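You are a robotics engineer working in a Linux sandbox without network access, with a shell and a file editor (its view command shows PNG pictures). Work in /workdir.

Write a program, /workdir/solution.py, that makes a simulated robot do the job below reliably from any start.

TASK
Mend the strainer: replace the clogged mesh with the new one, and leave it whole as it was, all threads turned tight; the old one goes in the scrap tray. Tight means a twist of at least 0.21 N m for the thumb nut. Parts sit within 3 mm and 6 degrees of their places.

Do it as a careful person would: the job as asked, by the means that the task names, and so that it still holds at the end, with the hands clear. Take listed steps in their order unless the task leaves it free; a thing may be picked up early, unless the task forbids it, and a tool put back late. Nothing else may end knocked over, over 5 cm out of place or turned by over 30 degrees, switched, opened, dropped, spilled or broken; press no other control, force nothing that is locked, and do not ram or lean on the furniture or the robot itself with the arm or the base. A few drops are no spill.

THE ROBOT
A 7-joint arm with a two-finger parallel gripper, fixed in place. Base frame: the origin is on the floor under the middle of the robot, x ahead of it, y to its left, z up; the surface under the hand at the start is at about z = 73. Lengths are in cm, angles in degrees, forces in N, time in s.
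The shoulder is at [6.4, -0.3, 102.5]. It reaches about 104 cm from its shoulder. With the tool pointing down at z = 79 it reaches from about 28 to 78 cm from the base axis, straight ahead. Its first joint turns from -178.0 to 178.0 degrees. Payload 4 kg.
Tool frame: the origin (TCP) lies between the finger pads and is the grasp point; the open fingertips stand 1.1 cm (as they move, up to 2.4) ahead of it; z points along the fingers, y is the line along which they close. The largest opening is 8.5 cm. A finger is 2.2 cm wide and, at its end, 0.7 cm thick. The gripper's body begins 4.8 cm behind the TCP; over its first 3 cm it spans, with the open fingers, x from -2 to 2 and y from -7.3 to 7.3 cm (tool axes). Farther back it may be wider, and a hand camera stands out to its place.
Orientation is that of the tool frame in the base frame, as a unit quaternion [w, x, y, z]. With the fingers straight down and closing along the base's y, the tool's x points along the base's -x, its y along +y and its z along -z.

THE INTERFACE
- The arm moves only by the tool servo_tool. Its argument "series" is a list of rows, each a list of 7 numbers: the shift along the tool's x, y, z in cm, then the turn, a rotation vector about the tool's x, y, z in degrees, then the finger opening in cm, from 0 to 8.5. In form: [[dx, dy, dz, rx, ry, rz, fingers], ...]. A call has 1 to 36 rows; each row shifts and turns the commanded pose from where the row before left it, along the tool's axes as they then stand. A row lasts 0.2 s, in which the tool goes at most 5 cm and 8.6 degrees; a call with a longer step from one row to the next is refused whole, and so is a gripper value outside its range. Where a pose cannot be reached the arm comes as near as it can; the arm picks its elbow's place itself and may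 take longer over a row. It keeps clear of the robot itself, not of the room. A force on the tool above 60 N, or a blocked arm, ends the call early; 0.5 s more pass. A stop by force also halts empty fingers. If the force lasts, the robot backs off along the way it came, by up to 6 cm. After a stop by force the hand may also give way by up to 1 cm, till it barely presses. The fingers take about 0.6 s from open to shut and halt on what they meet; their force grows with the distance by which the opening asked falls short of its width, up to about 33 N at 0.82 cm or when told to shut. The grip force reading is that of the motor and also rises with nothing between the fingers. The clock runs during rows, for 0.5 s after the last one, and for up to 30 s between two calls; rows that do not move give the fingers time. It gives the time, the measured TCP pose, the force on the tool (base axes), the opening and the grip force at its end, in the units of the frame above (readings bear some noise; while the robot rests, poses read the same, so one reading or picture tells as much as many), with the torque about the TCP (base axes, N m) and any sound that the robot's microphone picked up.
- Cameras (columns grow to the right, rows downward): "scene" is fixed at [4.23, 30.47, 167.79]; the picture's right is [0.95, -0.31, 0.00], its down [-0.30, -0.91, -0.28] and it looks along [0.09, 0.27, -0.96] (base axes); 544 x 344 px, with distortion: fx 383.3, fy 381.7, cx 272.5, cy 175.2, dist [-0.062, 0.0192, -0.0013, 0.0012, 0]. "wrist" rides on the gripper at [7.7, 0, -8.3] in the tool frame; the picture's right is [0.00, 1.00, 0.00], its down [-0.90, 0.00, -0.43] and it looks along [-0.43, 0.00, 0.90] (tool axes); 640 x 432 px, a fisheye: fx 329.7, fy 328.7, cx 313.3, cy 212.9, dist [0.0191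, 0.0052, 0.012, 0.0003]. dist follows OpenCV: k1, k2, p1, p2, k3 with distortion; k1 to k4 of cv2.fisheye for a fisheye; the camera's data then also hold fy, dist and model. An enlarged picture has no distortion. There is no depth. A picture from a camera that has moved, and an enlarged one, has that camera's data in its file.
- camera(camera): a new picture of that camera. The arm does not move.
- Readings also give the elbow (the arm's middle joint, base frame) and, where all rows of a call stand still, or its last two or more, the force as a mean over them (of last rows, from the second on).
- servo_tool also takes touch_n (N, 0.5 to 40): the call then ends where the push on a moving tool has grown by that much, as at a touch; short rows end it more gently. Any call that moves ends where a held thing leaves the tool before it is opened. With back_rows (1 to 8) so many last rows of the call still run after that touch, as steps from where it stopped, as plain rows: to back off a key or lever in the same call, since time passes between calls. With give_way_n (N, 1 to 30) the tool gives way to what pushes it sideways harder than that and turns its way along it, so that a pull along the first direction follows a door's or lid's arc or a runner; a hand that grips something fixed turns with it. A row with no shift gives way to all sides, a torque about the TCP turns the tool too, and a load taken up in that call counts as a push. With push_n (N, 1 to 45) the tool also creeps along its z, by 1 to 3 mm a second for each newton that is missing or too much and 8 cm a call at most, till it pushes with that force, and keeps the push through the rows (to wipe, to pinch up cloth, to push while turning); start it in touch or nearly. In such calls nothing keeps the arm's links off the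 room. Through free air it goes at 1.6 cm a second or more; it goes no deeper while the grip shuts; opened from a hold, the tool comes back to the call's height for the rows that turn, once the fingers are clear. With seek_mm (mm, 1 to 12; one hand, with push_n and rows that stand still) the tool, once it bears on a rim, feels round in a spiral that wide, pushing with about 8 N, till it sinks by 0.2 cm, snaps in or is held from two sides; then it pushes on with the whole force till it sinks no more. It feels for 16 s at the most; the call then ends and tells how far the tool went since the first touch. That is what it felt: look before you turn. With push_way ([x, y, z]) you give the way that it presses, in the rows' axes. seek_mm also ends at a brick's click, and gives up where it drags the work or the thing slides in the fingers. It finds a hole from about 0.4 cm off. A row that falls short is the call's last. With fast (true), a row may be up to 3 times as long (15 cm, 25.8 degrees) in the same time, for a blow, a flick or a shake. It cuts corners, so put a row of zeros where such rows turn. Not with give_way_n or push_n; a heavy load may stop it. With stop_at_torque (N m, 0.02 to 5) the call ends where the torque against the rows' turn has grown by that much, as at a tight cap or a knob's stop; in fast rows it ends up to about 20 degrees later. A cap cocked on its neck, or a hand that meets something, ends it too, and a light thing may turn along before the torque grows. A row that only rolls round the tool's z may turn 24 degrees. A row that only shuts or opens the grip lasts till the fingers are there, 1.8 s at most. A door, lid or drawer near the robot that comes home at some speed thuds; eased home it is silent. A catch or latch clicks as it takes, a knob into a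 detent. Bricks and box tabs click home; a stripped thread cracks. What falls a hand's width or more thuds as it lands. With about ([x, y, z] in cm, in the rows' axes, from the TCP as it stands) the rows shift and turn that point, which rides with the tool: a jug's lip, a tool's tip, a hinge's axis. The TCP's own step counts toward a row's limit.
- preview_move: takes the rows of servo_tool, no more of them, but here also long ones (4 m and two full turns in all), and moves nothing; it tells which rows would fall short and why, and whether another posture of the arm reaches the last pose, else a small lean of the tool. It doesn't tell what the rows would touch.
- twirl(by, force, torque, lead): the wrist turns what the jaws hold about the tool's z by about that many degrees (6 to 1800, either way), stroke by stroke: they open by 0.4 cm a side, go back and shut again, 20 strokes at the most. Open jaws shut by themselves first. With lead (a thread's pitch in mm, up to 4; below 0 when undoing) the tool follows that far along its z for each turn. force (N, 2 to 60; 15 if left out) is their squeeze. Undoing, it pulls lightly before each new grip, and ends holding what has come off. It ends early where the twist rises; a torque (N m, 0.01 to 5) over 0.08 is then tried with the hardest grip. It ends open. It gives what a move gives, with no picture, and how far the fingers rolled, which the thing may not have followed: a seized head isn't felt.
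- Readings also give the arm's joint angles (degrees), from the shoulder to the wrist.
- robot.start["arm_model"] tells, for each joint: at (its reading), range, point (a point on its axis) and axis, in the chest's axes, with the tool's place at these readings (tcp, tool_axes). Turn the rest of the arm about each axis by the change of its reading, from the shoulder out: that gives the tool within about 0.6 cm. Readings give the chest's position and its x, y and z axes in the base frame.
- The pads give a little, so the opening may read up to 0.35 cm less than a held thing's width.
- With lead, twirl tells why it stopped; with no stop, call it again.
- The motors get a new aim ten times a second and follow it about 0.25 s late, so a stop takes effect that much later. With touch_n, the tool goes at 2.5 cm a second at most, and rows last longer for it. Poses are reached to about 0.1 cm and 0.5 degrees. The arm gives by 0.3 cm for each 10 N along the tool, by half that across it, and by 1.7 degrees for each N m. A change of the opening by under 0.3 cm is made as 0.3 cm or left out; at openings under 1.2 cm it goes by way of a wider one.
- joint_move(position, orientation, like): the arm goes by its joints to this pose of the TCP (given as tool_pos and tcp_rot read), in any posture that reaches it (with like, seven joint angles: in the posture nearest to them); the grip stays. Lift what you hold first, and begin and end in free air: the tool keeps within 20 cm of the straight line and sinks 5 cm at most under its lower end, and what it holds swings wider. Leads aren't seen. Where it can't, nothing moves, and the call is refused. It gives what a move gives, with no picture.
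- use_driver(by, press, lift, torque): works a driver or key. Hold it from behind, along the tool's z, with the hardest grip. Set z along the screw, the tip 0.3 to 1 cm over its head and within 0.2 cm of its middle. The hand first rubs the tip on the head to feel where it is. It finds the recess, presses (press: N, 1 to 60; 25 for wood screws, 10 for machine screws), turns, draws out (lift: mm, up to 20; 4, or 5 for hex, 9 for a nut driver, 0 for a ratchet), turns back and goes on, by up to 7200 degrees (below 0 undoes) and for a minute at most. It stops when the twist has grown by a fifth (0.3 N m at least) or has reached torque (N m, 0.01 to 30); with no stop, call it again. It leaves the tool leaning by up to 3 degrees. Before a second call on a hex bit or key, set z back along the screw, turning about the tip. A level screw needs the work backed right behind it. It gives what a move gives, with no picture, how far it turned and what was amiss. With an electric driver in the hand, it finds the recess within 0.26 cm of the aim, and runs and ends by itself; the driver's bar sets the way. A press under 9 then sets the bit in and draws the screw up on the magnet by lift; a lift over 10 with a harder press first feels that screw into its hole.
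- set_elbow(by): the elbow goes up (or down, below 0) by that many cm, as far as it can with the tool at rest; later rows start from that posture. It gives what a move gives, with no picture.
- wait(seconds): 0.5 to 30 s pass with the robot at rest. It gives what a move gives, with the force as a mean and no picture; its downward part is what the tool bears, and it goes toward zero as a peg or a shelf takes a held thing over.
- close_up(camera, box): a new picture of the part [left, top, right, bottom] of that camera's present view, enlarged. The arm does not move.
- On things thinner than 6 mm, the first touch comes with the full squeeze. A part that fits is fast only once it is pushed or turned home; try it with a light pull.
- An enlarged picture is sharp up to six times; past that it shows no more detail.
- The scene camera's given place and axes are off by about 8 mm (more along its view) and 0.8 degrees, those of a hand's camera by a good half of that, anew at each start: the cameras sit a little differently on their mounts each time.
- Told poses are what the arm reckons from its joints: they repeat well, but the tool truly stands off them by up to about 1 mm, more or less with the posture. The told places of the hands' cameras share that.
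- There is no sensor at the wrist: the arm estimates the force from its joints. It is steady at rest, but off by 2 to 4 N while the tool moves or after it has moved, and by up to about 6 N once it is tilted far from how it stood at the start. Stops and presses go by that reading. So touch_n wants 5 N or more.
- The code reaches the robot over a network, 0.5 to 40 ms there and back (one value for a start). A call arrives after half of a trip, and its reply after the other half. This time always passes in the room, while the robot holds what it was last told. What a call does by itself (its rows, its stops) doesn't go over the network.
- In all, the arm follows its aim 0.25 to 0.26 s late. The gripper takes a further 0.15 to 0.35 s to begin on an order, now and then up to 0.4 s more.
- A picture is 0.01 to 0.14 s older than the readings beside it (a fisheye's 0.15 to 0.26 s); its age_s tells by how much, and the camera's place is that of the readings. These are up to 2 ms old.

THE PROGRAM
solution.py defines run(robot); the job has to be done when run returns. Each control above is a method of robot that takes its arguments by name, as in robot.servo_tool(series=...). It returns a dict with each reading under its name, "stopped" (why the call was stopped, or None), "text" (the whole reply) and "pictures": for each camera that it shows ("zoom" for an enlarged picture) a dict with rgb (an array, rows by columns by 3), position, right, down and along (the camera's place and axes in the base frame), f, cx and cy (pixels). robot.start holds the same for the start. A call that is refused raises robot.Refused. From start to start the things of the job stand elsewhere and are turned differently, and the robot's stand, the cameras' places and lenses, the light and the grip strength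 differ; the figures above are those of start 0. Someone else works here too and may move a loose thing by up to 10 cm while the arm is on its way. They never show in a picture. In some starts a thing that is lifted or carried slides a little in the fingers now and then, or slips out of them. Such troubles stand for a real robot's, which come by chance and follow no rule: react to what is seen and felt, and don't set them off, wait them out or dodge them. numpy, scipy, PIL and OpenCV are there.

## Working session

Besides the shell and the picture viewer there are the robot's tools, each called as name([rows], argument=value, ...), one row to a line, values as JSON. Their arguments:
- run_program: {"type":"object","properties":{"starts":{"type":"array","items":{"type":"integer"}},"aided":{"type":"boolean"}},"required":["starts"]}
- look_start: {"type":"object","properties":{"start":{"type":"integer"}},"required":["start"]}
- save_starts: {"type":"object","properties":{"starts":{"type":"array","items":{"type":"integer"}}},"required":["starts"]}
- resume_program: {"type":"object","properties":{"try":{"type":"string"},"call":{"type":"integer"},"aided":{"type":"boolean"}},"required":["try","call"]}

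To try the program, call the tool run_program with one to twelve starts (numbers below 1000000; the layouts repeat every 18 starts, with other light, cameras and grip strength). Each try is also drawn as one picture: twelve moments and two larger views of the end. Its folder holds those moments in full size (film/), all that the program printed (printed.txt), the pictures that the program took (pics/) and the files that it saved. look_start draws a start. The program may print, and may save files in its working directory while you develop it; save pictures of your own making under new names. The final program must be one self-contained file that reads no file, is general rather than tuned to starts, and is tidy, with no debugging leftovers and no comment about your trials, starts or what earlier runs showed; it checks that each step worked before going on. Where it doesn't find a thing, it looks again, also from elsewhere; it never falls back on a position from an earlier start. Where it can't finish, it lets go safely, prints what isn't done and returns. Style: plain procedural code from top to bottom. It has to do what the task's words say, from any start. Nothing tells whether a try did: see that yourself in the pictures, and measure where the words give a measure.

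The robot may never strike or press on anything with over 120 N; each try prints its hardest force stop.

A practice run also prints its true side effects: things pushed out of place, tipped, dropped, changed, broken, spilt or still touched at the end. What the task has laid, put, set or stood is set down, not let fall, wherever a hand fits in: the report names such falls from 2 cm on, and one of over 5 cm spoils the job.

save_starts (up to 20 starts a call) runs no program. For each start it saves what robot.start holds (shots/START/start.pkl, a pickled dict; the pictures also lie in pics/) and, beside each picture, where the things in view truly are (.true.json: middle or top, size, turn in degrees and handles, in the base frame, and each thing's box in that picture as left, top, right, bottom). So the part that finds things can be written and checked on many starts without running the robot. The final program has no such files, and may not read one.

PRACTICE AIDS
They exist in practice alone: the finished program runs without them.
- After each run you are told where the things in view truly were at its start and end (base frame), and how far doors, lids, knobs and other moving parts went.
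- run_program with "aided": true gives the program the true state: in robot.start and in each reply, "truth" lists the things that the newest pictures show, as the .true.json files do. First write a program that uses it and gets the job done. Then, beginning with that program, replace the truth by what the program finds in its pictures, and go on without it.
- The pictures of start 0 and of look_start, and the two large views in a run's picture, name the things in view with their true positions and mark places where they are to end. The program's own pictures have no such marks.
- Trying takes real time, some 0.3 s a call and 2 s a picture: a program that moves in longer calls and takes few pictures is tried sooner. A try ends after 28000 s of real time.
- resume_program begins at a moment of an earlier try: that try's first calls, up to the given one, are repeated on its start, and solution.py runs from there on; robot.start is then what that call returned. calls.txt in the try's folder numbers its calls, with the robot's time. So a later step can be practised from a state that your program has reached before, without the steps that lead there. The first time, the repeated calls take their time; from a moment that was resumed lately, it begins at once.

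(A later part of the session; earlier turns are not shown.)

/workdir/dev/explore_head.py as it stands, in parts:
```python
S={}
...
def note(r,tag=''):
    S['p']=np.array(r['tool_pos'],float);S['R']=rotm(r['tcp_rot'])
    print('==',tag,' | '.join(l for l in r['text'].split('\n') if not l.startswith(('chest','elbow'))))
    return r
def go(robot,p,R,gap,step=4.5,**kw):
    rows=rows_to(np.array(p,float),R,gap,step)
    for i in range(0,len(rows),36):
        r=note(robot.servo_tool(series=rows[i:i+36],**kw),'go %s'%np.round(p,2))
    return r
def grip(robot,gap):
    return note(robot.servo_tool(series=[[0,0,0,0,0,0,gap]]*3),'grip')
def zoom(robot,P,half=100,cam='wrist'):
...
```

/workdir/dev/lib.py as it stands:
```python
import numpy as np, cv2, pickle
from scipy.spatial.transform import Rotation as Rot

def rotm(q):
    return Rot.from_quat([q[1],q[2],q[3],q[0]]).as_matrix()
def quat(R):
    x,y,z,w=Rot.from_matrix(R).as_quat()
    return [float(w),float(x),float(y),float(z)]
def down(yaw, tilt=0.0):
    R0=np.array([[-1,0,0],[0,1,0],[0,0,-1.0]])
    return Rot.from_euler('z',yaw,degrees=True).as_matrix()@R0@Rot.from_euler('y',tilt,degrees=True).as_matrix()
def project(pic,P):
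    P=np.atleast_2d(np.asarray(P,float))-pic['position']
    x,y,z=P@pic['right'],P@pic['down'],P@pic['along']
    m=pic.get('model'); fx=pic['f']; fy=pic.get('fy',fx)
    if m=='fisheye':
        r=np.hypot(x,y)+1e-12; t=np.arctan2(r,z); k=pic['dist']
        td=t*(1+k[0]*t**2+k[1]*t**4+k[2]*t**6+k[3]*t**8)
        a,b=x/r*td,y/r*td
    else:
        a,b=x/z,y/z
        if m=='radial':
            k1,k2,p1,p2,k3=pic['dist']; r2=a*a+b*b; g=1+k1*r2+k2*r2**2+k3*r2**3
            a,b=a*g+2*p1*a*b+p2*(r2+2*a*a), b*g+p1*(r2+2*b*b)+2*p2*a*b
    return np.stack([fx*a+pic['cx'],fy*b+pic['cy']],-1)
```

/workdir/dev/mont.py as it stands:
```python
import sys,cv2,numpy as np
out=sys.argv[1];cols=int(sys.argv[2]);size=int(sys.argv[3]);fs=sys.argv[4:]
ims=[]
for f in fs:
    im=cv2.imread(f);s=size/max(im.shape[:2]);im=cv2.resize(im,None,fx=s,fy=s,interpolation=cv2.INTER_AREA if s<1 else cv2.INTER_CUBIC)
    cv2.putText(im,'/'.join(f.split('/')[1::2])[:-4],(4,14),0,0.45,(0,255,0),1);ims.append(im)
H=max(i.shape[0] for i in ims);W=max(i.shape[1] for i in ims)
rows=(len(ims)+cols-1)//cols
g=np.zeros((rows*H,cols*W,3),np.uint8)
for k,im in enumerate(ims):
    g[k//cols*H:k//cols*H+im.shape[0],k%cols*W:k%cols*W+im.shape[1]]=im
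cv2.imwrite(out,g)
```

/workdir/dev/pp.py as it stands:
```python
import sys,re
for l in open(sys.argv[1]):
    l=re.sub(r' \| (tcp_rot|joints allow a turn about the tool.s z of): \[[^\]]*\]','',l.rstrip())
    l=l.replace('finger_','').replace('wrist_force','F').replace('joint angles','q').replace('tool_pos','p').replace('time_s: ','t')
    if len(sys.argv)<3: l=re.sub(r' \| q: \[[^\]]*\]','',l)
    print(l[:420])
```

View /workdir/dev/m.png

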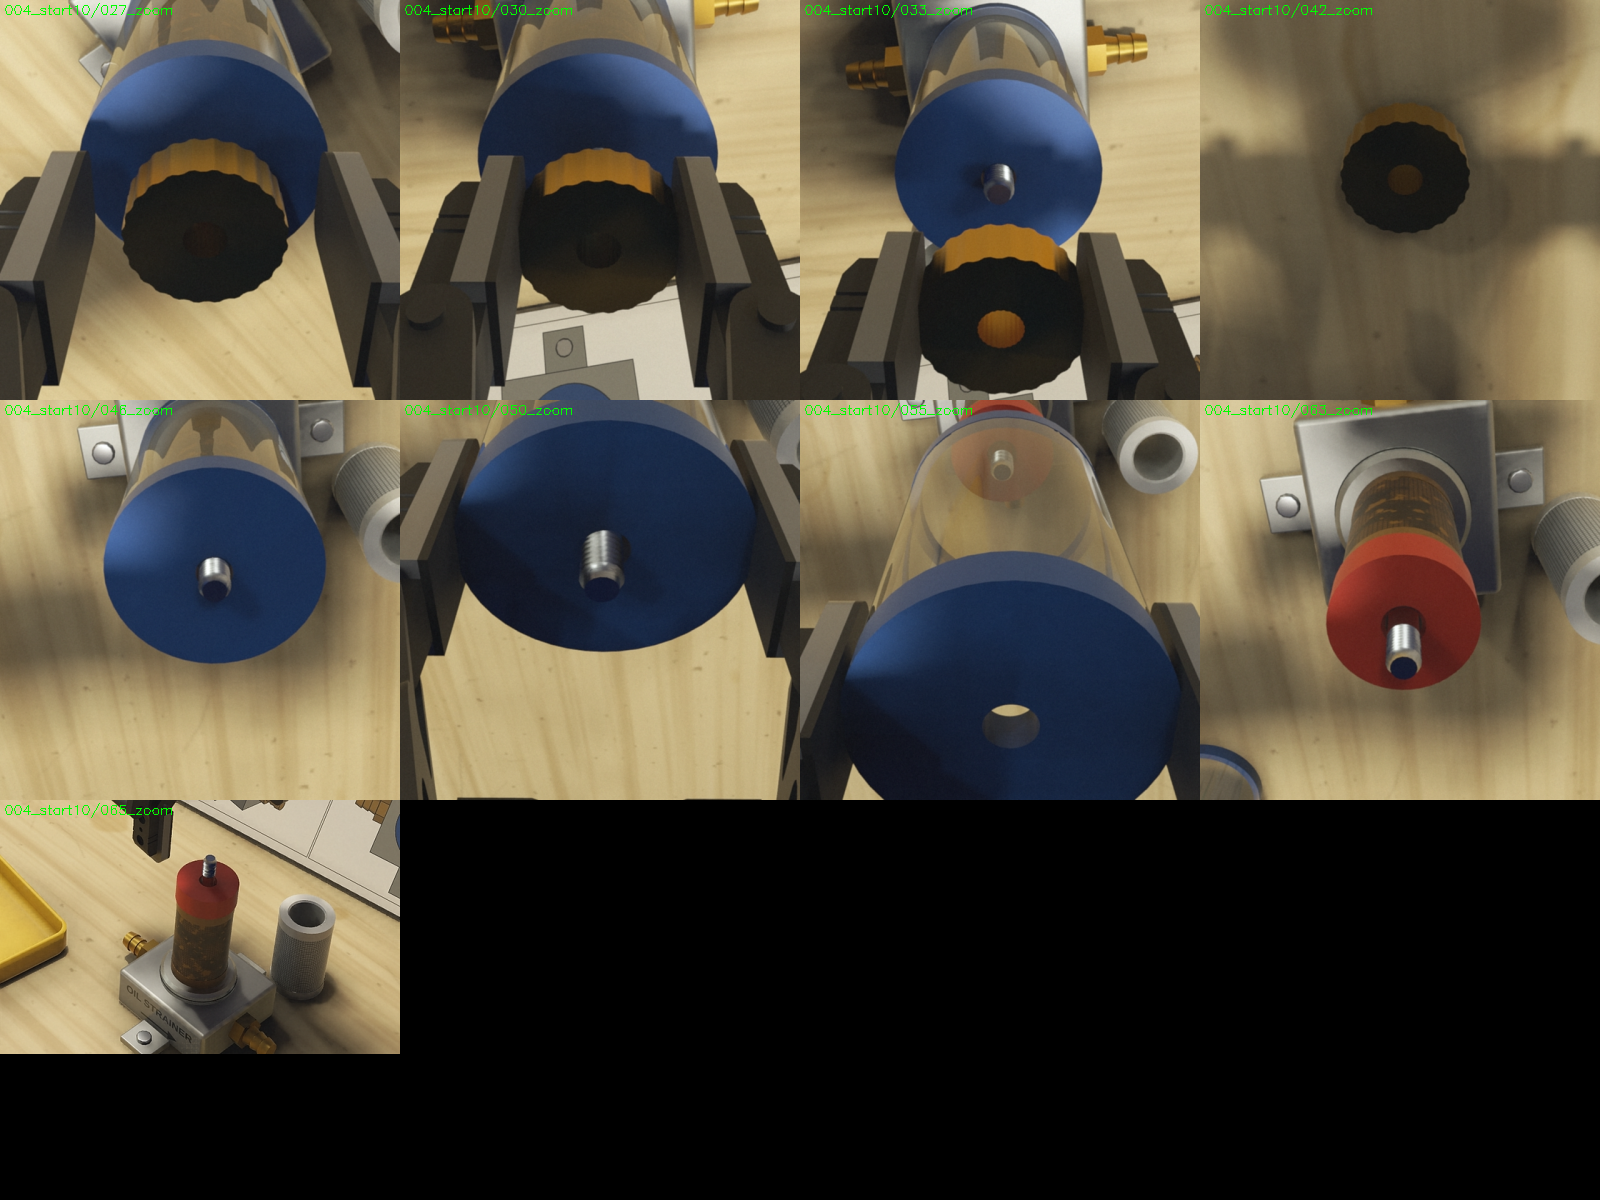

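```bash
cd /workdir; cat dev/lib.py dev/explore_head.py > solution.py
cat >> solution.py <<'EOF'
def run(robot):
    note(robot.start)
    c=np.array([67.1,-7.0,86.1])
    az=np.degrees(np.arctan2(c[1],c[0]-6))
    R=down(az-90)
    # retainer
    go(robot,[*c[:2],85.5],R,6.0)
    grip(robot,0)
    zoom(robot,c-[0,0,2])
    go(robot,[*c[:2],86.5],R,0,step=0.2)
    go(robot,[*c[:2],91],R,0,step=1.5)
    zoom(robot,c+[0,0,2])
    pr=np.array([58,-6.0,75.5])
    pr=np.array([46,-4.0,75.5])
    go(robot,[*pr[:2],91],R,0)
    go(robot,pr+[0,0,1],R,0)
    go(robot,pr-[0,0,0.6],R,0,step=0.1,touch_n=6)
    grip(robot,6)
    go(robot,pr+[0,0,5],R,8.5)
    zoom(robot,pr-[0,0,2])
    go(robot,[*pr[:2],91],R,8.5)
    go(robot,[*c[:2],91],R,6)
    zoom(robot,c-[0,0,3])
    # old mesh
    go(robot,[*c[:2],83.0],R,6.0)
    grip(robot,3.3)
    zoom(robot,c-[0,0,3])
    go(robot,[*c[:2],84.0],R,3.3,step=0.2)
    go(robot,[*c[:2],94],R,3.3,step=1.5)
    zoom(robot,c+[0,0,6])
    pt=np.array([58,8.3,79.6])
    go(robot,[*pt[:2],94],R,3.3)
    go(robot,pt+[0,0,1],R,3.3)
    go(robot,pt-[0,0,0.6],R,3.3,step=0.1,touch_n=6)
    grip(robot,6)
    go(robot,pt+[0,0,12],R,8.5)
    zoom(robot,pt-[0,0,2])
    go(robot,[*c[:2],91],R,8.5)
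    zoom(robot,c-[0,0,5])
    zoom(robot,c-[0,0,5],half=40,cam='scene')
    # new mesh
    m=np.array([74.1,-9.7,79.2])
    R2=down(-21-180+60)
    go(robot,[*m[:2],91],R,6)
    zoom(robot,m)
    R2=down(-110)
    R2=down(-150)
    go(robot,[*m[:2],91],R2,6)
    go(robot,m+[0,0,0],R2,6,step=2,touch_n=10)
    zoom(robot,m)
    zoom(robot,m+[0,0,6],half=70,cam='scene')
    grip(robot,3.3)
    go(robot,[*m[:2],94],R2,3.3,step=2)
    go(robot,[*c[:2],94],R,3.3)
    zoom(robot,c+[0,0,6])
    go(robot,[*c[:2],84],R,3.3,step=1,touch_n=10)
    go(robot,[*c[:2],82.4],R,3.3,step=0.1,touch_n=8)
    zoom(robot,c-[0,0,3])
    grip(robot,6)
    go(robot,[*c[:2],91],R,6)
    zoom(robot,c-[0,0,3])
EOF
```

```text
(no output)
```

resume_program(try="004_start10", call=53, aided=true)

```text
start 10: the program ran to its end; ended at 347 s after 61 calls; force stops 0; side effects: none; picture: runs/005_start10/film.png
truly, at the start (base frame, cm): new mesh middle [74.1, -9.7, 76.1], turned -147.0 degrees; mesh retainer middle [67.1, -7.0, 83.7], turned -90.0 degrees; strainer cover middle [67.1, -7.0, 80.7], turned -90.0 degrees; thumb nut middle [67.1, -7.0, 86.1], turned -90.0 degrees; clogged mesh middle [67.1, -7.0, 79.9], turned -90.0 degrees; scrap top [58.0, 8.3, 73.4], turned -96.0 degrees; scrap tray middle [58.0, 8.3, 74.1], turned -96.0 degrees
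truly, at the end (base frame, cm): new mesh middle [67.1, -7.0, 79.9], turned -94.0 degrees; mesh retainer middle [46.1, -4.1, 73.7], turned -90.0 degrees; strainer cover middle [55.1, -22.0, 77.7], turned -90.0 degrees; thumb nut middle [52.1, -12.2, 73.8], turned -52.0 degrees; clogged mesh middle [58.0, 8.4, 76.5], turned -90.0 degrees; scrap top [58.0, 8.3, 73.4], turned -96.0 degrees; scrap tray middle [58.0, 8.3, 74.1], turned -96.0 degrees; leaflet middle [91.6, 3.3, 86.3], turned -82.0 degrees; neck seal middle [62.6, 29.5, 73.6], turned -90.0 degrees; pump head middle [77.1, 32.7, 74.3], turned -180.0 degrees
[0.0, 0.748, 0.664, 0.001] | wrist_force: [-1.2, -0.3, 0.0] | torque: [0.03, -0.17, -0.03] | finger_gap: 3.57 | finger_force: 20.0 | joint angles: [-14.5, 48.4, -19.5, 54.2, 14.6, 79.4, 81.7] | joints allow a turn about the tool's z of: [280.0, -110.0]
truth [('new mesh', [67.1, -7.0, 91.0], -94.0, 0), ('mesh retainer', [46.1, -4.1, 73.7], -90.0, 0), ('strainer cover', [55.1, -22.0, 77.7], -90.0, 0), ('thumb nut', [52.1, -12.2, 73.8], -52.0, 0), ('clogged mesh', [58.0, 8.4, 76.5], -90.0, 0)]
== go [67.1 -7.  84. ] time_s: 340.1 | tool_pos: [67.09, -7.02, 83.95] | tcp_rot: [-0.001, 0.745, 0.667, 0.0] | wrist_force: [-1.6, -1.2, 1.2] | torque: [0.18, -0.23, 0.06] | finger_gap: 3.57 | finger_force: 21.1 | joint angles: [-14.9, 53.6, -18.4, 62.9, 16.1, 65.9, 80.5] | joints allow a turn about the tool's z of: [290.0, -110.0]
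== go [67.1 -7.  82.4] time_s: 344.1 | tool_pos: [67.09, -6.98, 82.91] | tcp_rot: [-0.001, 0.745, 0.667, 0.0] | wrist_force: [-3.4, 0.0, 0.6] | torque: [0.12, -0.41, -0.05] | finger_gap: 3.57 | finger_force: 21.1 | joint angles: [-14.8, 54.3, -18.3, 63.5, 16.3, 64.7, 80.4] | joints allow a turn about the tool's z of: [290.0, -110.0] | stopped in row 16: the force on the tool changed by as much as was asked; the commanded pose now lies on the row's line, as far along as the tool got
truth [('new mesh', [67.1, -7.0, 79.9], -94.0, 0), ('mesh retainer', [46.1, -4.1, 73.7], -90.0, 0), ('strainer cover', [55.1, -22.0, 77.7], -90.0, 0), ('thumb nut', [52.1, -12.2, 73.8], -52.0, 0), ('clogged mesh', [58.0, 8.4, 76.5], -90.0, 0)]
== grip time_s: 345.9 | tool_pos: [67.09, -6.98, 82.92] | tcp_rot: [-0.001, 0.745, 0.667, 0.0] | wrist_force: [-3.1, -0.2, 0.4] | mean force: [-3.12, -0.19, 0.47] | torque: [0.11, -0.42, -0.04] | finger_gap: 6.03 | finger_force: 0.2 | joint angles: [-14.8, 54.3, -18.3, 63.4, 16.3, 64.7, 80.4] | joints allow a turn about the tool's z of: [290.0, -110.0]
== go [67.1 -7.  91. ] time_s: 346.8 | tool_pos: [67.07, -6.99, 91.01] | tcp_rot: [0.001, 0.748, 0.664, -0.001] | wrist_force: [-2.2, -1.2, -0.2] | torque: [0.14, -0.12, -0.09] | finger_gap: 6.03 | finger_force: 0.0 | joint angles: [-14.6, 49.5, -19.0, 57.6, 15.1, 75.0, 81.1] | joints allow a turn about the tool's z of: [290.0, -110.0]
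truth [('new mesh', [67.1, -7.0, 79.9], -94.0, 0), ('mesh retainer', [46.1, -4.1, 73.7], -90.0, 0), ('strainer cover', [55.1, -22.0, 77.7], -90.0, 0), ('thumb nut', [52.1, -12.2, 73.8], -52.0, 0), ('clogged mesh', [58.0, 8.4, 76.5], -90.0, 0)]
```

```bash
cd /workdir; d=$(ls -d runs/* | tail -1); python3 dev/pp.py $d/printed.txt | cut -c1-300; python3 dev/mont.py dev/m.png 5 340 $(ls $d/pics/*zoom.png | tail -15)
```

```text
==  t285.2 | p: [67.17, -7.02, 89.66] | F: [-1.4, -2.1, 0.9] | torque: [0.28, -0.17, -0.07] | gap: 8.47 | force: 0.2
== go [67.1 -7.  85.5] t286.4 | p: [66.96, -6.93, 85.53] | F: [-1.9, 0.8, -0.2] | torque: [0.03, -0.41, -0.13] | gap: 6.0 | force: 0.0
== grip t287.9 | p: [66.96, -6.93, 85.55] | F: [-1.5, 1.0, 1.3] | mean force: [-1.58, 0.98, 0.82] | torque: [-0.12, -0.26, -0.13] | gap: 3.77 | force: 34.8
truth [('new mesh', [74.1, -9.7, 76.1], -147.0, 0), ('mesh retainer', [67.0, -7.0, 83.7], -90.0, 0), ('strainer cover', [55.1, -22.0, 77.7], -90.0, 0), ('thumb nut', [52.1, -12.2, 73.8], -52.0, 0), ('clogged mesh', [67.1, -7.0, 79.9], -90.0, 0)]
== go [67.1 -7.  86.5] t289.5 | p: [67.14, -7.0, 86.44] | F: [-3.1, 0.7, -1.7] | torque: [0.2, -0.22, -0.12] | gap: 3.77 | force: 35.2
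== go [67.1 -7.  91. ] t290.8 | p: [67.06, -7.05, 91.11] | F: [-1.7, -2.8, -2.2] | torque: [0.48, -0.34, -0.08] | gap: 3.77 | force: 34.7
truth [('new mesh', [74.1, -9.7, 76.1], -147.0, 0), ('mesh retainer', [67.1, -7.1, 89.3], -90.0, 0), ('strainer cover', [55.1, -22.0, 77.7], -90.0, 0), ('thumb nut', [52.1, -12.2, 73.8], -52.0, 0), ('clogged mesh', [67.1, -7.0, 79.9], -90.0, 0)]
== go [46. -4. 91.] t293.1 | p: [46.16, -4.03, 90.99] | F: [-0.8, 0.6, -0.8] | torque: [-0.07, -0.08, -0.11] | gap: 3.77 | force: 35.2
== go [46.  -4.  76.5] t294.6 | p: [45.96, -3.97, 76.5] | F: [-0.9, -1.5, -0.5] | torque: [0.34, -0.18, -0.12] | gap: 3.77 | force: 35.1
== go [46.  -4.  74.9] t298.1 | p: [46.09, -4.02, 75.56] | F: [-2.3, -1.0, 0.8] | torque: [0.12, -0.31, -0.05] | gap: 3.77 | force: 34.8 | stopped in row 15: the force on the tool changed by as much as was asked; the commanded pose now lies on the row's line, as far along as the tool got
== grip t300.4 | p: [45.92, -4.04, 75.54] | F: [-0.8, -2.6, -0.5] | mean force: [-2.14, -1.18, 0.75] | torque: [0.42, -0.08, -0.13] | gap: 6.03 | force: 0.1
== go [46.  -4.  80.5] t301.8 | p: [45.98, -4.01, 80.55] | F: [-0.3, -0.9, -1.2] | torque: [0.32, -0.1, -0.18] | gap: 8.53 | force: 0.0
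truth [('new mesh', [74.1, -9.7, 76.1], -147.0, 0), ('mesh retainer', [46.1, -4.1, 73.7], -90.0, 0), ('strainer cover', [55.1, -22.0, 77.7], -90.0, 0), ('thumb nut', [52.1, -12.2, 73.8], -52.0, 0), ('clogged mesh', [67.1, -7.0, 79.9], -90.0, 0)]
== go [46. -4. 91.] t302.9 | p: [46.0, -4.02, 91.01] | F: [-1.2, -0.5, -0.3] | torque: [0.13, -0.19, -0.03] | gap: 8.53 | force: 0.1
== go [67.1 -7.  91. ] t304.6 | p: [67.11, -6.98, 91.0] | F: [-1.6, 0.8, 0.0] | torque: [-0.2, -0.29, -0.03] | gap: 6.03 | force: 0.0
truth [('new mesh', [74.1, -9.7, 76.1], -147.0, 0), ('mesh retainer', [46.1, -4.1, 73.7], -90.0, 0), ('strainer cover', [55.1, -22.0, 77.7], -90.0, 0), ('thumb nut', [52.1, -12.2, 73.8], -52.0, 0), ('clogged mesh', [67.1, -7.0, 79.9], -90.0, 0)]
== go [67.1 -7.  83. ] t305.7 | p: [67.11, -7.09, 83.01] | F: [-1.0, -1.3, -0.2] | torque: [-0.07, -0.2, -0.1] | gap: 6.03 | force: 0.0
== grip t307.4 | p: [67.1, -7.08, 82.98] | F: [-2.1, -1.4, 0.5] | mean force: [-2.05, -1.38, 0.41] | torque: [-0.04, -0.38, -0.13] | gap: 3.51 | force: 20.4
truth [('new mesh', [74.1, -9.7, 76.1], -147.0, 0), ('mesh retainer', [46.1, -4.1, 73.7], -90.0, 0), ('strainer cover', [55.1, -22.0, 77.7], -90.0, 0), ('thumb nut', [52.1, -12.2, 73.8], -52.0, 0), ('clogged mesh', [67.1, -7.0, 79.9], -90.0, 0)]
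== go [67.1 -7.  84. ] t309.2 | p: [67.11, -7.04, 84.0] | F: [-1.9, -1.8, -0.6] | torque: [0.31, -0.34, -0.02] | gap: 3.51 | force: 20.0
== go [67.1 -7.  94. ] t311.1 | p: [67.13, -6.9, 94.06] | F: [-0.9, -1.3, -2.4] | torque: [0.28, -0.1, -0.27] | gap: 3.51 | force: 19.9
truth [('new mesh', [74.1, -9.7, 76.1], -147.0, 0), ('mesh retainer', [46.1, -4.1, 73.7], -90.0, 0), ('strainer cover', [55.1, -22.0, 77.7], -90.0, 0), ('thumb nut', [52.1, -12.2, 73.8], -52.0, 0), ('clogged mesh', [67.2, -6.8, 91.0], -90.0, 1)]
== go [58.   8.3 94. ] t312.5 | p: [58.0, 8.28, 93.95] | F: [-1.3, -2.6, -1.3] | torque: [0.39, -0.05, 0.02] | gap: 3.51 | force: 20.3
== go [58.   8.3 80.6] t313.6 | p: [58.02, 8.32, 80.54] | F: [-1.1, -2.1, -0.5] | torque: [0.46, -0.13, -0.03] | gap: 3.51 | force: 20.1
== go [58.   8.3 79. ] t316.7 | p: [58.05, 8.33, 79.56] | F: [-1.6, -0.8, 2.3] | torque: [0.26, -0.12, -0.11] | gap: 3.51 | force: 20.2 | stopped in row 13: the force on the tool changed by as much as was asked; the commanded pose now lies on the row's line, as far along as the tool got
== grip t318.2 | p: [58.05, 8.33, 79.56] | F: [-1.4, -0.7, 1.9] | mean force: [-1.42, -0.73, 2.03] | torque: [0.24, -0.11, -0.1] | gap: 6.03 | force: 0.0
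== go [58.   8.3 91.6] t319.4 | p: [57.93, 8.23, 91.67] | F: [-1.6, -2.8, -2.1] | torque: [0.46, -0.27, -0.01] | gap: 8.53 | force: 0.0
truth [('new mesh', [74.1, -9.7, 76.1], -147.0, 0), ('mesh retainer', [46.1, -4.1, 73.7], -90.0, 0), ('strainer cover', [55.1, -22.0, 77.7], -90.0, 0), ('thumb nut', [52.1, -12.2, 73.8], -52.0, 0), ('clogged mesh', [58.0, 8.4, 76.5], -90.0, 0)]
== go [67.1 -7.  91. ] t320.9 | p: [66.96, -7.02, 90.87] | F: [-1.4, -0.9, -0.5] | torque: [-0.08, -0.26, 0.01] | gap: 8.53 | force: 0.2
truth [('new mesh', [74.1, -9.7, 76.1], -147.0, 0), ('mesh retainer', [46.1, -4.1, 73.7], -90.0, 0), ('strainer cover', [55.1, -22.0, 77.7], -90.0, 0), ('thumb nut', [52.1, -12.2, 73.8], -52.0, 0), ('clogged mesh', [58.0, 8.4, 76.5], -90.0, 0)]
truth [('new mesh', [74.1, -9.7, 76.1], -147.0, 0), ('mesh retainer', [46.1, -4.1, 73.7], -90.0, 0), ('strainer cover', [55.1, -22.0, 77.7], -90.0, 0), ('thumb nut', [52.1, -12.2, 73.8], -52.0, 0), ('clogged mesh', [58.0, 8.4, 76.5], -90.0, 0)]
== go [74.1 -9.7 91. ] t322.1 | p: [74.11, -9.64, 91.04] | F: [-3.0, 0.9, -0.9] | torque: [0.12, -0.47, -0.21] | gap: 6.03 | force: 0.1
truth [('new mesh', [74.1, -9.7, 76.1], -147.0, 0), ('mesh retainer', [46.1, -4.1, 73.7], -90.0, 0), ('strainer cover', [55.1, -22.0, 77.7], -90.0, 0), ('thumb nut', [52.1, -12.2, 73.8], -52.0, 0), ('clogged mesh', [58.0, 8.4, 76.5], -90.0, 0)]
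== go [74.1 -9.7 91. ] t324.1 | p: [74.07, -9.77, 91.01] | F: [-2.5, 0.3, -0.3] | torque: [0.16, -0.37, -0.09] | gap: 6.03 | force: 0.1
== go [74.1 -9.7 79.2] t329.3 | p: [74.19, -9.67, 79.15] | F: [-1.0, -2.2, -0.1] | torque: [0.27, -0.04, 0.02] | gap: 6.03 | force: 0.1
truth [('new mesh', [74.1, -9.7, 76.1], -147.0, 0), ('mesh retainer', [46.1, -4.1, 73.7], -90.0, 0), ('strainer cover', [55.1, -22.0, 77.7], -90.0, 0), ('thumb nut', [52.1, -12.2, 73.8], -52.0, 0), ('clogged mesh', [58.0, 8.4, 76.5], -90.0, 0)]
truth [('new mesh', [74.1, -9.7, 76.1], -147.0, 0), ('mesh retainer', [46.1, -4.1, 73.7], -90.0, 0), ('strainer cover', [55.1, -22.0, 77.7], -90.0, 0), ('thumb nut', [52.1, -12.2, 73.8], -52.0, 0), ('clogged mesh', [58.0, 8.4, 76.5], -90.0, 0)]
== grip t331.5 | p: [74.17, -9.71, 79.15] | F: [-1.3, 0.2, 0.1] | mean force: [-1.34, -0.06, 0.15] | torque: [-0.01, -0.18, 0.05] | gap: 3.57 | force: 20.3
== go [74.1 -9.7 94. ] t333.6 | p: [74.11, -9.63, 94.07] | F: [-2.0, -0.6, -1.1] | torque: [0.07, -0.19, -0.19] | gap: 3.57 | force: 20.8
== go [67.1 -7.  94. ] t335.6 | p: [67.09, -6.91, 93.98] | F: [-1.2, -0.3, 0.0] | torque: [0.03, -0.17, -0.03] | gap: 3.57 | force: 20.0
truth [('new mesh', [67.1, -7.0, 91.0], -94.0, 0), ('mesh retainer', [46.1, -4.1, 73.7], -90.0, 0), ('strainer cover', [55.1, -22.0, 77.7], -90.0, 0), ('thumb nut', [52.1, -12.2, 73.8], -52.0, 0), ('clogged mesh', [58.0, 8.4, 76.5], -90.0, 0)]
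== go [67.1 -7.  84. ] t340.1 | p: [67.09, -7.02, 83.95] | F: [-1.6, -1.2, 1.2] | torque: [0.18, -0.23, 0.06] | gap: 3.57 | force: 21.1
== go [67.1 -7.  82.4] t344.1 | p: [67.09, -6.98, 82.91] | F: [-3.4, 0.0, 0.6] | torque: [0.12, -0.41, -0.05] | gap: 3.57 | force: 21.1 | stopped in row 16: the force on the tool changed by as much as was asked; the commanded pose now lies on the row's line, as far along as the tool got
truth [('new mesh', [67.1, -7.0, 79.9], -94.0, 0), ('mesh retainer', [46.1, -4.1, 73.7], -90.0, 0), ('strainer cover', [55.1, -22.0, 77.7], -90.0, 0), ('thumb nut', [52.1, -12.2, 73.8], -52.0, 0), ('clogged mesh', [58.0, 8.4, 76.5], -90.0, 0)]
== grip t345.9 | p: [67.09, -6.98, 82.92] | F: [-3.1, -0.2, 0.4] | mean force: [-3.12, -0.19, 0.47] | torque: [0.11, -0.42, -0.04] | gap: 6.03 | force: 0.2
== go [67.1 -7.  91. ] t346.8 | p: [67.07, -6.99, 91.01] | F: [-2.2, -1.2, -0.2] | torque: [0.14, -0.12, -0.09] | gap: 6.03 | force: 0.0
truth [('new mesh', [67.1, -7.0, 79.9], -94.0, 0), ('mesh retainer', [46.1, -4.1, 73.7], -90.0, 0), ('strainer cover', [55.1, -22.0, 77.7], -90.0, 0), ('thumb nut', [52.1, -12.2, 73.8], -52.0, 0), ('clogged mesh', [58.0, 8.4, 76.5], -90.0, 0)]
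```

View /workdir/dev/m.png

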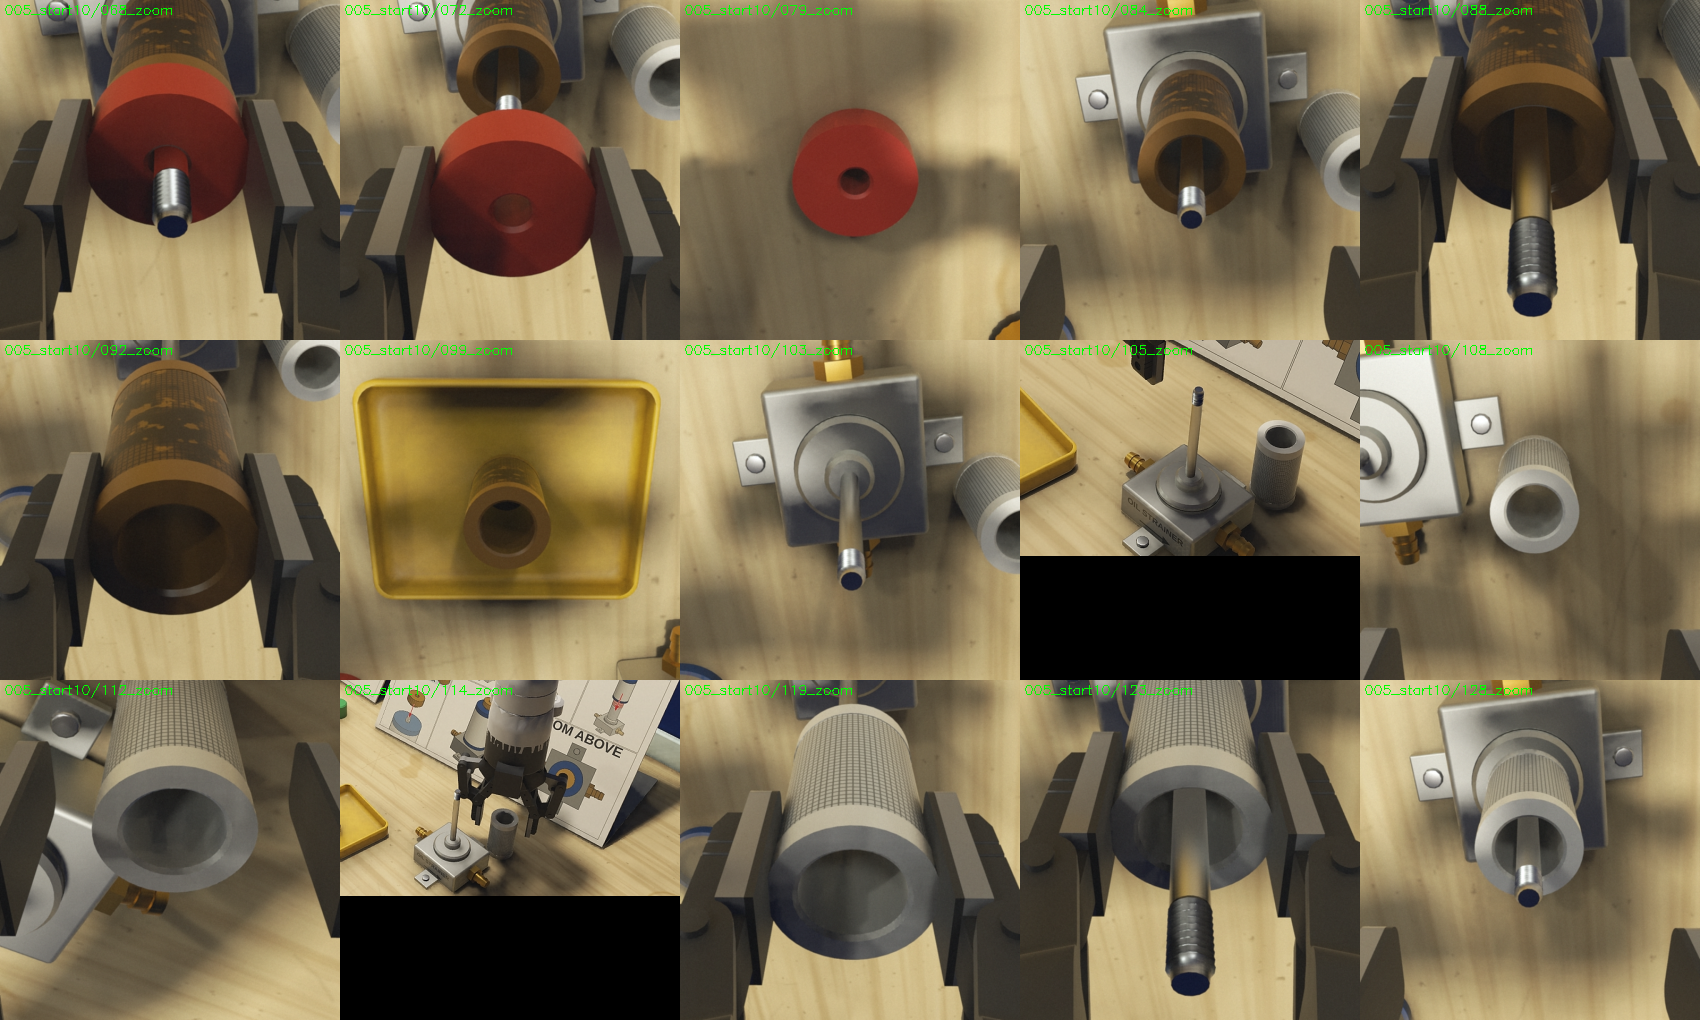

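```bash
cd /workdir; tail -4 runs/005_start10/calls.txt; cat dev/lib.py dev/explore_head.py > solution.py
cat >> solution.py <<'EOF'
def short(r,tag):
    R=rotm(r['tcp_rot']);e=np.degrees(Rot.from_matrix(R@S['R0'].T).as_rotvec())
    print(tag,r['time_s'],r['tool_pos'],np.round(e,2),r['wrist_force'],r['torque'])
    S['p']=np.array(r['tool_pos'],float);S['R']=R
def run(robot):
    note(robot.start)
    c=np.array([67.1,-7.0,86.1])
    az=np.degrees(np.arctan2(c[1],c[0]-6))
    R=down(az-90);S['R0']=R
    for i in range(4):
        short(robot.servo_tool(series=[[0,0,0,0,0,0,6]]),'zero')
    for i in range(5):
        short(robot.servo_tool(series=[[0,0,-2,0,0,0,6]]*2),'up')
        short(robot.servo_tool(series=[[0,0,2,0,0,0,6]]*2),'dn')
    for i in range(6):
        short(robot.servo_tool(series=[[0,0.04,0,0,0,0,6]]),'y+.04')
    for i in range(6):
        short(robot.servo_tool(series=[[0,-0.04,0,0,0,0,6]]),'y-.04')
    for i in range(6):
        short(robot.servo_tool(series=[[0.04,0,0,0,0,0,6]]),'x+.04')
    for i in range(6):
        short(robot.servo_tool(series=[[-0.04,0,0,0,0,0,6]]),'x-.04')
    short(robot.servo_tool(series=[[0,0,-2,0,0,0,6]]*3),'up')
    for i in range(3): short(robot.wait(seconds=1),'wait')
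    for i in range(8):
        short(robot.servo_tool(series=[[0,0,0.1,0,0,0,6]]*3),'z.3')
    for i in range(8):
        short(robot.servo_tool(series=[[0,0,0,0,0,1,6]]*2),'rz2')
    for i in range(8):
        short(robot.servo_tool(series=[[0,0,0,0,0,-1,6]]*2),'rz-2')
EOF
```

```text
111 345.9 s servo_tool
112 346.8 s servo_tool
113 346.8 s camera
114 346.8 s close_up
```

resume_program(try="005_start10", call=112, aided=true)

```text
start 10: the program ran to its end; ended at 406 s after 66 calls; force stops 0; side effects: none; picture: runs/006_start10/film.png
truly, at the start (base frame, cm): new mesh middle [74.1, -9.7, 76.1], turned -147.0 degrees; mesh retainer middle [67.1, -7.0, 83.7], turned -90.0 degrees; strainer cover middle [67.1, -7.0, 80.7], turned -90.0 degrees; thumb nut middle [67.1, -7.0, 86.1], turned -90.0 degrees; clogged mesh middle [67.1, -7.0, 79.9], turned -90.0 degrees; scrap top [58.0, 8.3, 73.4], turned -96.0 degrees; scrap tray middle [58.0, 8.3, 74.1], turned -96.0 degrees
truly, at the end (base frame, cm): new mesh middle [67.1, -7.0, 79.9], turned -94.0 degrees; mesh retainer middle [46.1, -4.1, 73.7], turned -90.0 degrees; strainer cover middle [55.1, -22.0, 77.7], turned -90.0 degrees; thumb nut middle [52.1, -12.2, 73.8], turned -52.0 degrees; clogged mesh middle [58.1, 8.4, 76.5], turned -85.0 degrees; scrap top [58.0, 8.3, 73.4], turned -96.0 degrees; scrap tray middle [58.0, 8.3, 74.1], turned -96.0 degrees; leaflet middle [91.6, 3.3, 86.3], turned -82.0 degrees; neck seal middle [62.6, 29.5, 73.6], turned -90.0 degrees; pump head middle [77.1, 32.7, 74.3], turned -180.0 degrees
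0.09]
wait 379.1 [67.05, -7.02, 96.49] [-0.01 -0.16 -0.36] [-2.3, 1.6, 0.4] [-0.09, -0.33, -0.1]
wait 380.6 [67.05, -7.02, 96.5] [-0.02 -0.32 -0.36] [-2.3, 1.6, 0.3] [-0.1, -0.36, -0.11]
wait 382.1 [67.05, -7.02, 96.5] [-0.02 -0.32 -0.36] [-2.3, 1.5, 0.3] [-0.09, -0.37, -0.12]
z.3 383.2 [67.06, -7.01, 96.15] [-0.01 -0.16 -0.36] [-0.1, -1.8, 0.1] [0.38, -0.04, 0.07]
z.3 384.3 [67.07, -7.0, 95.88] [-0.01 -0.16 -0.36] [-1.2, -0.8, -0.1] [0.24, -0.17, -0.01]
z.3 385.4 [67.08, -6.97, 95.59] [-0.01 -0.16 -0.36] [-2.2, -1.5, -0.4] [0.3, -0.29, -0.02]
z.3 386.6 [67.07, -6.98, 95.25] [-0.01 -0.16 -0.36] [-1.7, 0.1, 0.8] [-0.03, -0.33, 0.04]
z.3 387.7 [67.08, -6.99, 95.01] [-0.01 -0.16 -0.36] [-1.4, -1.0, 1.9] [0.13, -0.25, -0.07]
z.3 388.8 [67.08, -6.97, 94.62] [-0.01 -0.16 -0.36] [-0.6, -0.7, 0.2] [0.1, -0.05, 0.08]
z.3 389.9 [67.07, -7.08, 94.41] [-0.02 -0.32 -0.36] [-1.7, -0.4, 0.2] [0.05, -0.16, 0.17]
z.3 391.0 [67.06, -7.05, 94.03] [-0.01 -0.16 -0.36] [-1.7, -1.0, 1.2] [0.3, -0.25, 0.17]
rz2 391.9 [67.06, -7.06, 94.06] [-0.01 -0.16 -2.22] [-0.9, -1.1, 0.1] [0.22, -0.12, 0.18]
rz2 392.8 [67.06, -7.06, 94.07] [-0.02 -0.32 -4.01] [-2.4, -1.0, 0.7] [0.17, -0.35, -0.01]
rz2 393.8 [67.06, -7.05, 94.07] [-0.02 -0.32 -6.22] [-1.7, -0.4, -1.8] [0.09, -0.27, -0.16]
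rz2 394.7 [67.06, -7.07, 94.07] [-0.02 -0.32 -8.01] [-1.2, 0.5, 0.2] [0.04, -0.13, 0.03]
rz2 395.6 [67.14, -7.0, 94.1] [ -0.02  -0.32 -10.3 ] [-1.9, 0.2, 1.5] [0.02, -0.24, -0.07]
rz2 396.5 [67.12, -7.02, 94.08] [-1.000e-02 -1.600e-01 -1.211e+01] [-2.4, 0.2, 0.2] [-0.08, -0.34, -0.08]
rz2 397.4 [67.13, -7.01, 94.06] [-1.00e-02 -1.60e-01 -1.44e+01] [-2.0, -0.2, -0.7] [-0.05, -0.26, -0.08]
rz2 398.3 [67.13, -7.03, 94.06] [ -0.1   -0.24 -16.31] [-0.5, 0.0, -0.8] [-0.08, -0.08, -0.14]
rz-2 399.2 [67.14, -7.02, 94.1] [ -0.02  -0.32 -14.24] [-1.4, -1.5, -0.1] [0.2, -0.2, -0.07]
rz-2 400.2 [67.09, -7.08, 94.07] [ -0.02  -0.32 -12.43] [-1.0, 0.1, -0.5] [0.01, -0.09, -0.15]
rz-2 401.1 [67.11, -7.04, 94.1] [ -0.02  -0.32 -10.55] [-2.2, -1.7, 0.1] [0.28, -0.3, 0.06]
rz-2 402.0 [67.13, -7.02, 94.11] [-0.02 -0.32 -8.26] [-1.4, -0.1, -0.6] [0.17, -0.23, -0.18]
rz-2 402.9 [67.13, -7.02, 94.1] [-0.09 -0.24 -6.38] [-0.3, -1.2, -0.7] [0.25, -0.17, -0.28]
rz-2 403.8 [67.09, -7.05, 94.06] [-0.02 -0.32 -4.18] [-1.3, 0.2, -1.5] [-0.01, -0.19, -0.1]
rz-2 404.7 [67.09, -7.06, 94.07] [-0.02 -0.32 -2.47] [-2.6, -1.6, 1.0] [0.27, -0.47, -0.05]
rz-2 405.6 [67.09, -7.05, 94.06] [-0.02 -0.32 -0.6 ] [-1.9, -1.0, -0.3] [0.21, -0.32, -0.15]
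```

```bash
cd /workdir; d=$(ls -d runs/* | tail -1); python3 dev/pp.py $d/printed.txt | cut -c1-200
```

```text
==  t346.9 | p: [67.06, -7.07, 90.42] | F: [-1.0, -1.5, 0.4] | torque: [0.32, 0.03, -0.01] | gap: 6.03 | force: 0.2
zero 347.7 [67.05, -7.0, 90.52] [-0.02 -0.32 -0.36] [-1.6, -1.5, 2.0] [0.25, -0.08, -0.05]
zero 348.4 [67.04, -7.01, 90.48] [-0.01 -0.16 -0.36] [-1.6, -1.5, 2.0] [0.26, -0.05, -0.06]
zero 349.1 [67.04, -7.0, 90.5] [-0.02 -0.32 -0.36] [-1.6, -1.5, 1.9] [0.25, -0.08, -0.06]
zero 349.8 [67.04, -7.01, 90.5] [-0.02 -0.32 -0.36] [-1.6, -1.5, 1.9] [0.26, -0.07, -0.04]
up 350.9 [67.07, -6.96, 94.51] [-0.02 -0.32 -0.36] [-2.5, -0.2, -1.9] [0.2, -0.45, -0.09]
dn 351.8 [67.04, -7.04, 90.42] [-0.17 -0.15 -0.36] [0.5, -1.3, -0.3] [0.26, -0.07, 0.09]
up 352.9 [67.07, -7.01, 94.51] [-0.02 -0.32 -0.36] [-3.6, -2.9, 0.2] [0.42, -0.46, -0.17]
dn 353.8 [67.09, -7.04, 90.47] [-0.17 -0.15 -0.36] [-0.8, -1.8, 0.0] [0.34, -0.2, 0.05]
up 354.7 [67.06, -7.01, 94.5] [-0.02 -0.32 -0.36] [-1.7, -1.2, -2.6] [0.21, -0.36, -0.07]
dn 355.6 [67.08, -7.02, 90.47] [-0.17 -0.15 -0.36] [-1.8, -0.8, -2.3] [0.21, -0.23, -0.09]
up 356.5 [67.05, -7.01, 94.51] [-0.02 -0.32 -0.36] [-1.8, -1.4, 1.0] [0.31, -0.25, 0.03]
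dn 357.4 [67.06, -7.04, 90.45] [-0.17 -0.15 -0.36] [-2.0, 0.0, 0.8] [0.1, -0.28, -0.08]
up 358.4 [67.06, -7.0, 94.5] [-0.02 -0.32 -0.36] [-1.6, -0.4, -1.4] [0.02, -0.11, 0.0]
dn 359.3 [67.06, -7.02, 90.5] [-0.09 -0.24 -0.36] [-1.9, -0.9, -0.5] [0.17, -0.12, 0.07]
y+.04 360.0 [67.08, -6.99, 90.45] [-0.01 -0.16 -0.36] [-2.7, -1.1, -0.2] [0.15, -0.3, 0.11]
y+.04 360.7 [67.17, -7.07, 90.46] [-0.01 -0.16 -0.36] [-3.6, -0.9, 0.6] [0.1, -0.4, 0.03]
y+.04 361.4 [67.16, -7.06, 90.46] [-0.01 -0.16 -0.36] [-3.6, -0.9, 0.6] [0.13, -0.41, 0.04]
y+.04 362.1 [67.17, -7.06, 90.47] [-0.02 -0.32 -0.36] [-3.6, -0.9, 0.6] [0.13, -0.38, 0.03]
y+.04 362.8 [67.3, -7.04, 90.47] [-0.01 -0.16 -0.36] [-2.9, -1.3, 0.4] [0.19, -0.37, -0.05]
y+.04 363.6 [67.31, -7.05, 90.49] [-0.02 -0.32 -0.36] [-2.9, -1.3, 0.3] [0.21, -0.39, -0.05]
y-.04 364.3 [67.31, -7.05, 90.49] [-0.02 -0.32 -0.36] [-3.0, -1.3, 0.4] [0.2, -0.36, -0.04]
y-.04 365.0 [67.31, -7.05, 90.49] [-0.02 -0.32 -0.36] [-2.9, -1.3, 0.4] [0.2, -0.39, -0.05]
y-.04 365.7 [67.16, -7.06, 90.48] [-0.02 -0.32 -0.36] [-2.5, -1.2, -1.2] [0.18, -0.38, 0.01]
y-.04 366.4 [67.16, -7.04, 90.47] [-0.02 -0.32 -0.36] [-2.5, -1.1, -1.2] [0.2, -0.39, 0.02]
y-.04 367.1 [67.16, -7.04, 90.46] [-0.01 -0.16 -0.36] [-2.4, -1.1, -1.1] [0.21, -0.39, 0.04]
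y-.04 367.9 [67.08, -6.99, 90.47] [-0.02 -0.32 -0.36] [-2.4, -1.4, -1.7] [0.31, -0.42, 0.06]
x+.04 368.6 [67.09, -7.0, 90.47] [-0.02 -0.32 -0.36] [-2.4, -1.3, -1.7] [0.31, -0.41, 0.08]
x+.04 369.3 [67.09, -7.0, 90.46] [-0.01 -0.16 -0.36] [-2.4, -1.3, -1.7] [0.3, -0.4, 0.08]
x+.04 370.0 [67.15, -6.9, 90.48] [-0.02 -0.32 -0.36] [-1.0, -0.2, -2.6] [0.16, -0.22, 0.03]
x+.04 370.7 [67.06, -6.83, 90.45] [-0.01 -0.16 -0.36] [-2.8, -1.3, -0.7] [0.35, -0.38, -0.08]
x+.04 371.4 [67.07, -6.84, 90.47] [-0.02 -0.32 -0.36] [-2.7, -1.2, -0.7] [0.33, -0.35, -0.11]
x+.04 372.1 [67.15, -6.75, 90.49] [-0.02 -0.32 -0.36] [-3.2, -1.7, -0.5] [0.36, -0.42, -0.01]
x-.04 372.9 [67.06, -6.86, 90.44] [-0.01 -0.16 -0.36] [-1.7, -0.2, -0.7] [0.07, -0.22, -0.01]
x-.04 373.6 [67.07, -6.85, 90.46] [-0.02 -0.32 -0.36] [-1.8, -0.3, -0.7] [0.09, -0.22, -0.01]
x-.04 374.3 [67.07, -6.84, 90.45] [-0.02 -0.32 -0.36] [-1.8, -0.2, -0.7] [0.07, -0.22, -0.03]
x-.04 375.0 [67.1, -6.99, 90.43] [-0.02 -0.32 -0.36] [-1.6, -0.4, -1.3] [0.1, -0.03, 0.03]
x-.04 375.7 [67.09, -6.97, 90.42] [-0.01 -0.16 -0.36] [-1.6, -0.4, -1.3] [0.06, -0.04, 0.02]
x-.04 376.4 [67.1, -6.98, 90.44] [-0.02 -0.32 -0.36] [-1.6, -0.4, -1.3] [0.11, -0.02, 0.02]
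up 377.5 [67.05, -6.98, 96.5] [-0.02 -0.32 -0.27] [-2.3, 1.6, 0.4] [-0.13, -0.35, -0.09]
wait 379.1 [67.05, -7.02, 96.49] [-0.01 -0.16 -0.36] [-2.3, 1.6, 0.4] [-0.09, -0.33, -0.1]
wait 380.6 [67.05, -7.02, 96.5] [-0.02 -0.32 -0.36] [-2.3, 1.6, 0.3] [-0.1, -0.36, -0.11]
wait 382.1 [67.05, -7.02, 96.5] [-0.02 -0.32 -0.36] [-2.3, 1.5, 0.3] [-0.09, -0.37, -0.12]
z.3 383.2 [67.06, -7.01, 96.15] [-0.01 -0.16 -0.36] [-0.1, -1.8, 0.1] [0.38, -0.04, 0.07]
z.3 384.3 [67.07, -7.0, 95.88] [-0.01 -0.16 -0.36] [-1.2, -0.8, -0.1] [0.24, -0.17, -0.01]
z.3 385.4 [67.08, -6.97, 95.59] [-0.01 -0.16 -0.36] [-2.2, -1.5, -0.4] [0.3, -0.29, -0.02]
z.3 386.6 [67.07, -6.98, 95.25] [-0.01 -0.16 -0.36] [-1.7, 0.1, 0.8] [-0.03, -0.33, 0.04]
z.3 387.7 [67.08, -6.99, 95.01] [-0.01 -0.16 -0.36] [-1.4, -1.0, 1.9] [0.13, -0.25, -0.07]
z.3 388.8 [67.08, -6.97, 94.62] [-0.01 -0.16 -0.36] [-0.6, -0.7, 0.2] [0.1, -0.05, 0.08]
z.3 389.9 [67.07, -7.08, 94.41] [-0.02 -0.32 -0.36] [-1.7, -0.4, 0.2] [0.05, -0.16, 0.17]
z.3 391.0 [67.06, -7.05, 94.03] [-0.01 -0.16 -0.36] [-1.7, -1.0, 1.2] [0.3, -0.25, 0.17]
rz2 391.9 [67.06, -7.06, 94.06] [-0.01 -0.16 -2.22] [-0.9, -1.1, 0.1] [0.22, -0.12, 0.18]
rz2 392.8 [67.06, -7.06, 94.07] [-0.02 -0.32 -4.01] [-2.4, -1.0, 0.7] [0.17, -0.35, -0.01]
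rz2 393.8 [67.06, -7.05, 94.07] [-0.02 -0.32 -6.22] [-1.7, -0.4, -1.8] [0.09, -0.27, -0.16]
rz2 394.7 [67.06, -7.07, 94.07] [-0.02 -0.32 -8.01] [-1.2, 0.5, 0.2] [0.04, -0.13, 0.03]
rz2 395.6 [67.14, -7.0, 94.1] [ -0.02  -0.32 -10.3 ] [-1.9, 0.2, 1.5] [0.02, -0.24, -0.07]
rz2 396.5 [67.12, -7.02, 94.08] [-1.000e-02 -1.600e-01 -1.211e+01] [-2.4, 0.2, 0.2] [-0.08, -0.34, -0.08]
rz2 397.4 [67.13, -7.01, 94.06] [-1.00e-02 -1.60e-01 -1.44e+01] [-2.0, -0.2, -0.7] [-0.05, -0.26, -0.08]
rz2 398.3 [67.13, -7.03, 94.06] [ -0.1   -0.24 -16.31] [-0.5, 0.0, -0.8] [-0.08, -0.08, -0.14]
rz-2 399.2 [67.14, -7.02, 94.1] [ -0.02  -0.32 -14.24] [-1.4, -1.5, -0.1] [0.2, -0.2, -0.07]
rz-2 400.2 [67.09, -7.08, 94.07] [ -0.02  -0.32 -12.43] [-1.0, 0.1, -0.5] [0.01, -0.09, -0.15]
rz-2 401.1 [67.11, -7.04, 94.1] [ -0.02  -0.32 -10.55] [-2.2, -1.7, 0.1] [0.28, -0.3, 0.06]
rz-2 402.0 [67.13, -7.02, 94.11] [-0.02 -0.32 -8.26] [-1.4, -0.1, -0.6] [0.17, -0.23, -0.18]
rz-2 402.9 [67.13, -7.02, 94.1] [-0.09 -0.24 -6.38] [-0.3, -1.2, -0.7] [0.25, -0.17, -0.28]
rz-2 403.8 [67.09, -7.05, 94.06] [-0.02 -0.32 -4.18] [-1.3, 0.2, -1.5] [-0.01, -0.19, -0.1]
rz-2 404.7 [67.09, -7.06, 94.07] [-0.02 -0.32 -2.47] [-2.6, -1.6, 1.0] [0.27, -0.47, -0.05]
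rz-2 405.6 [67.09, -7.05, 94.06] [-0.02 -0.32 -0.6 ] [-1.9, -1.0, -0.3] [0.21, -0.32, -0.15]
```

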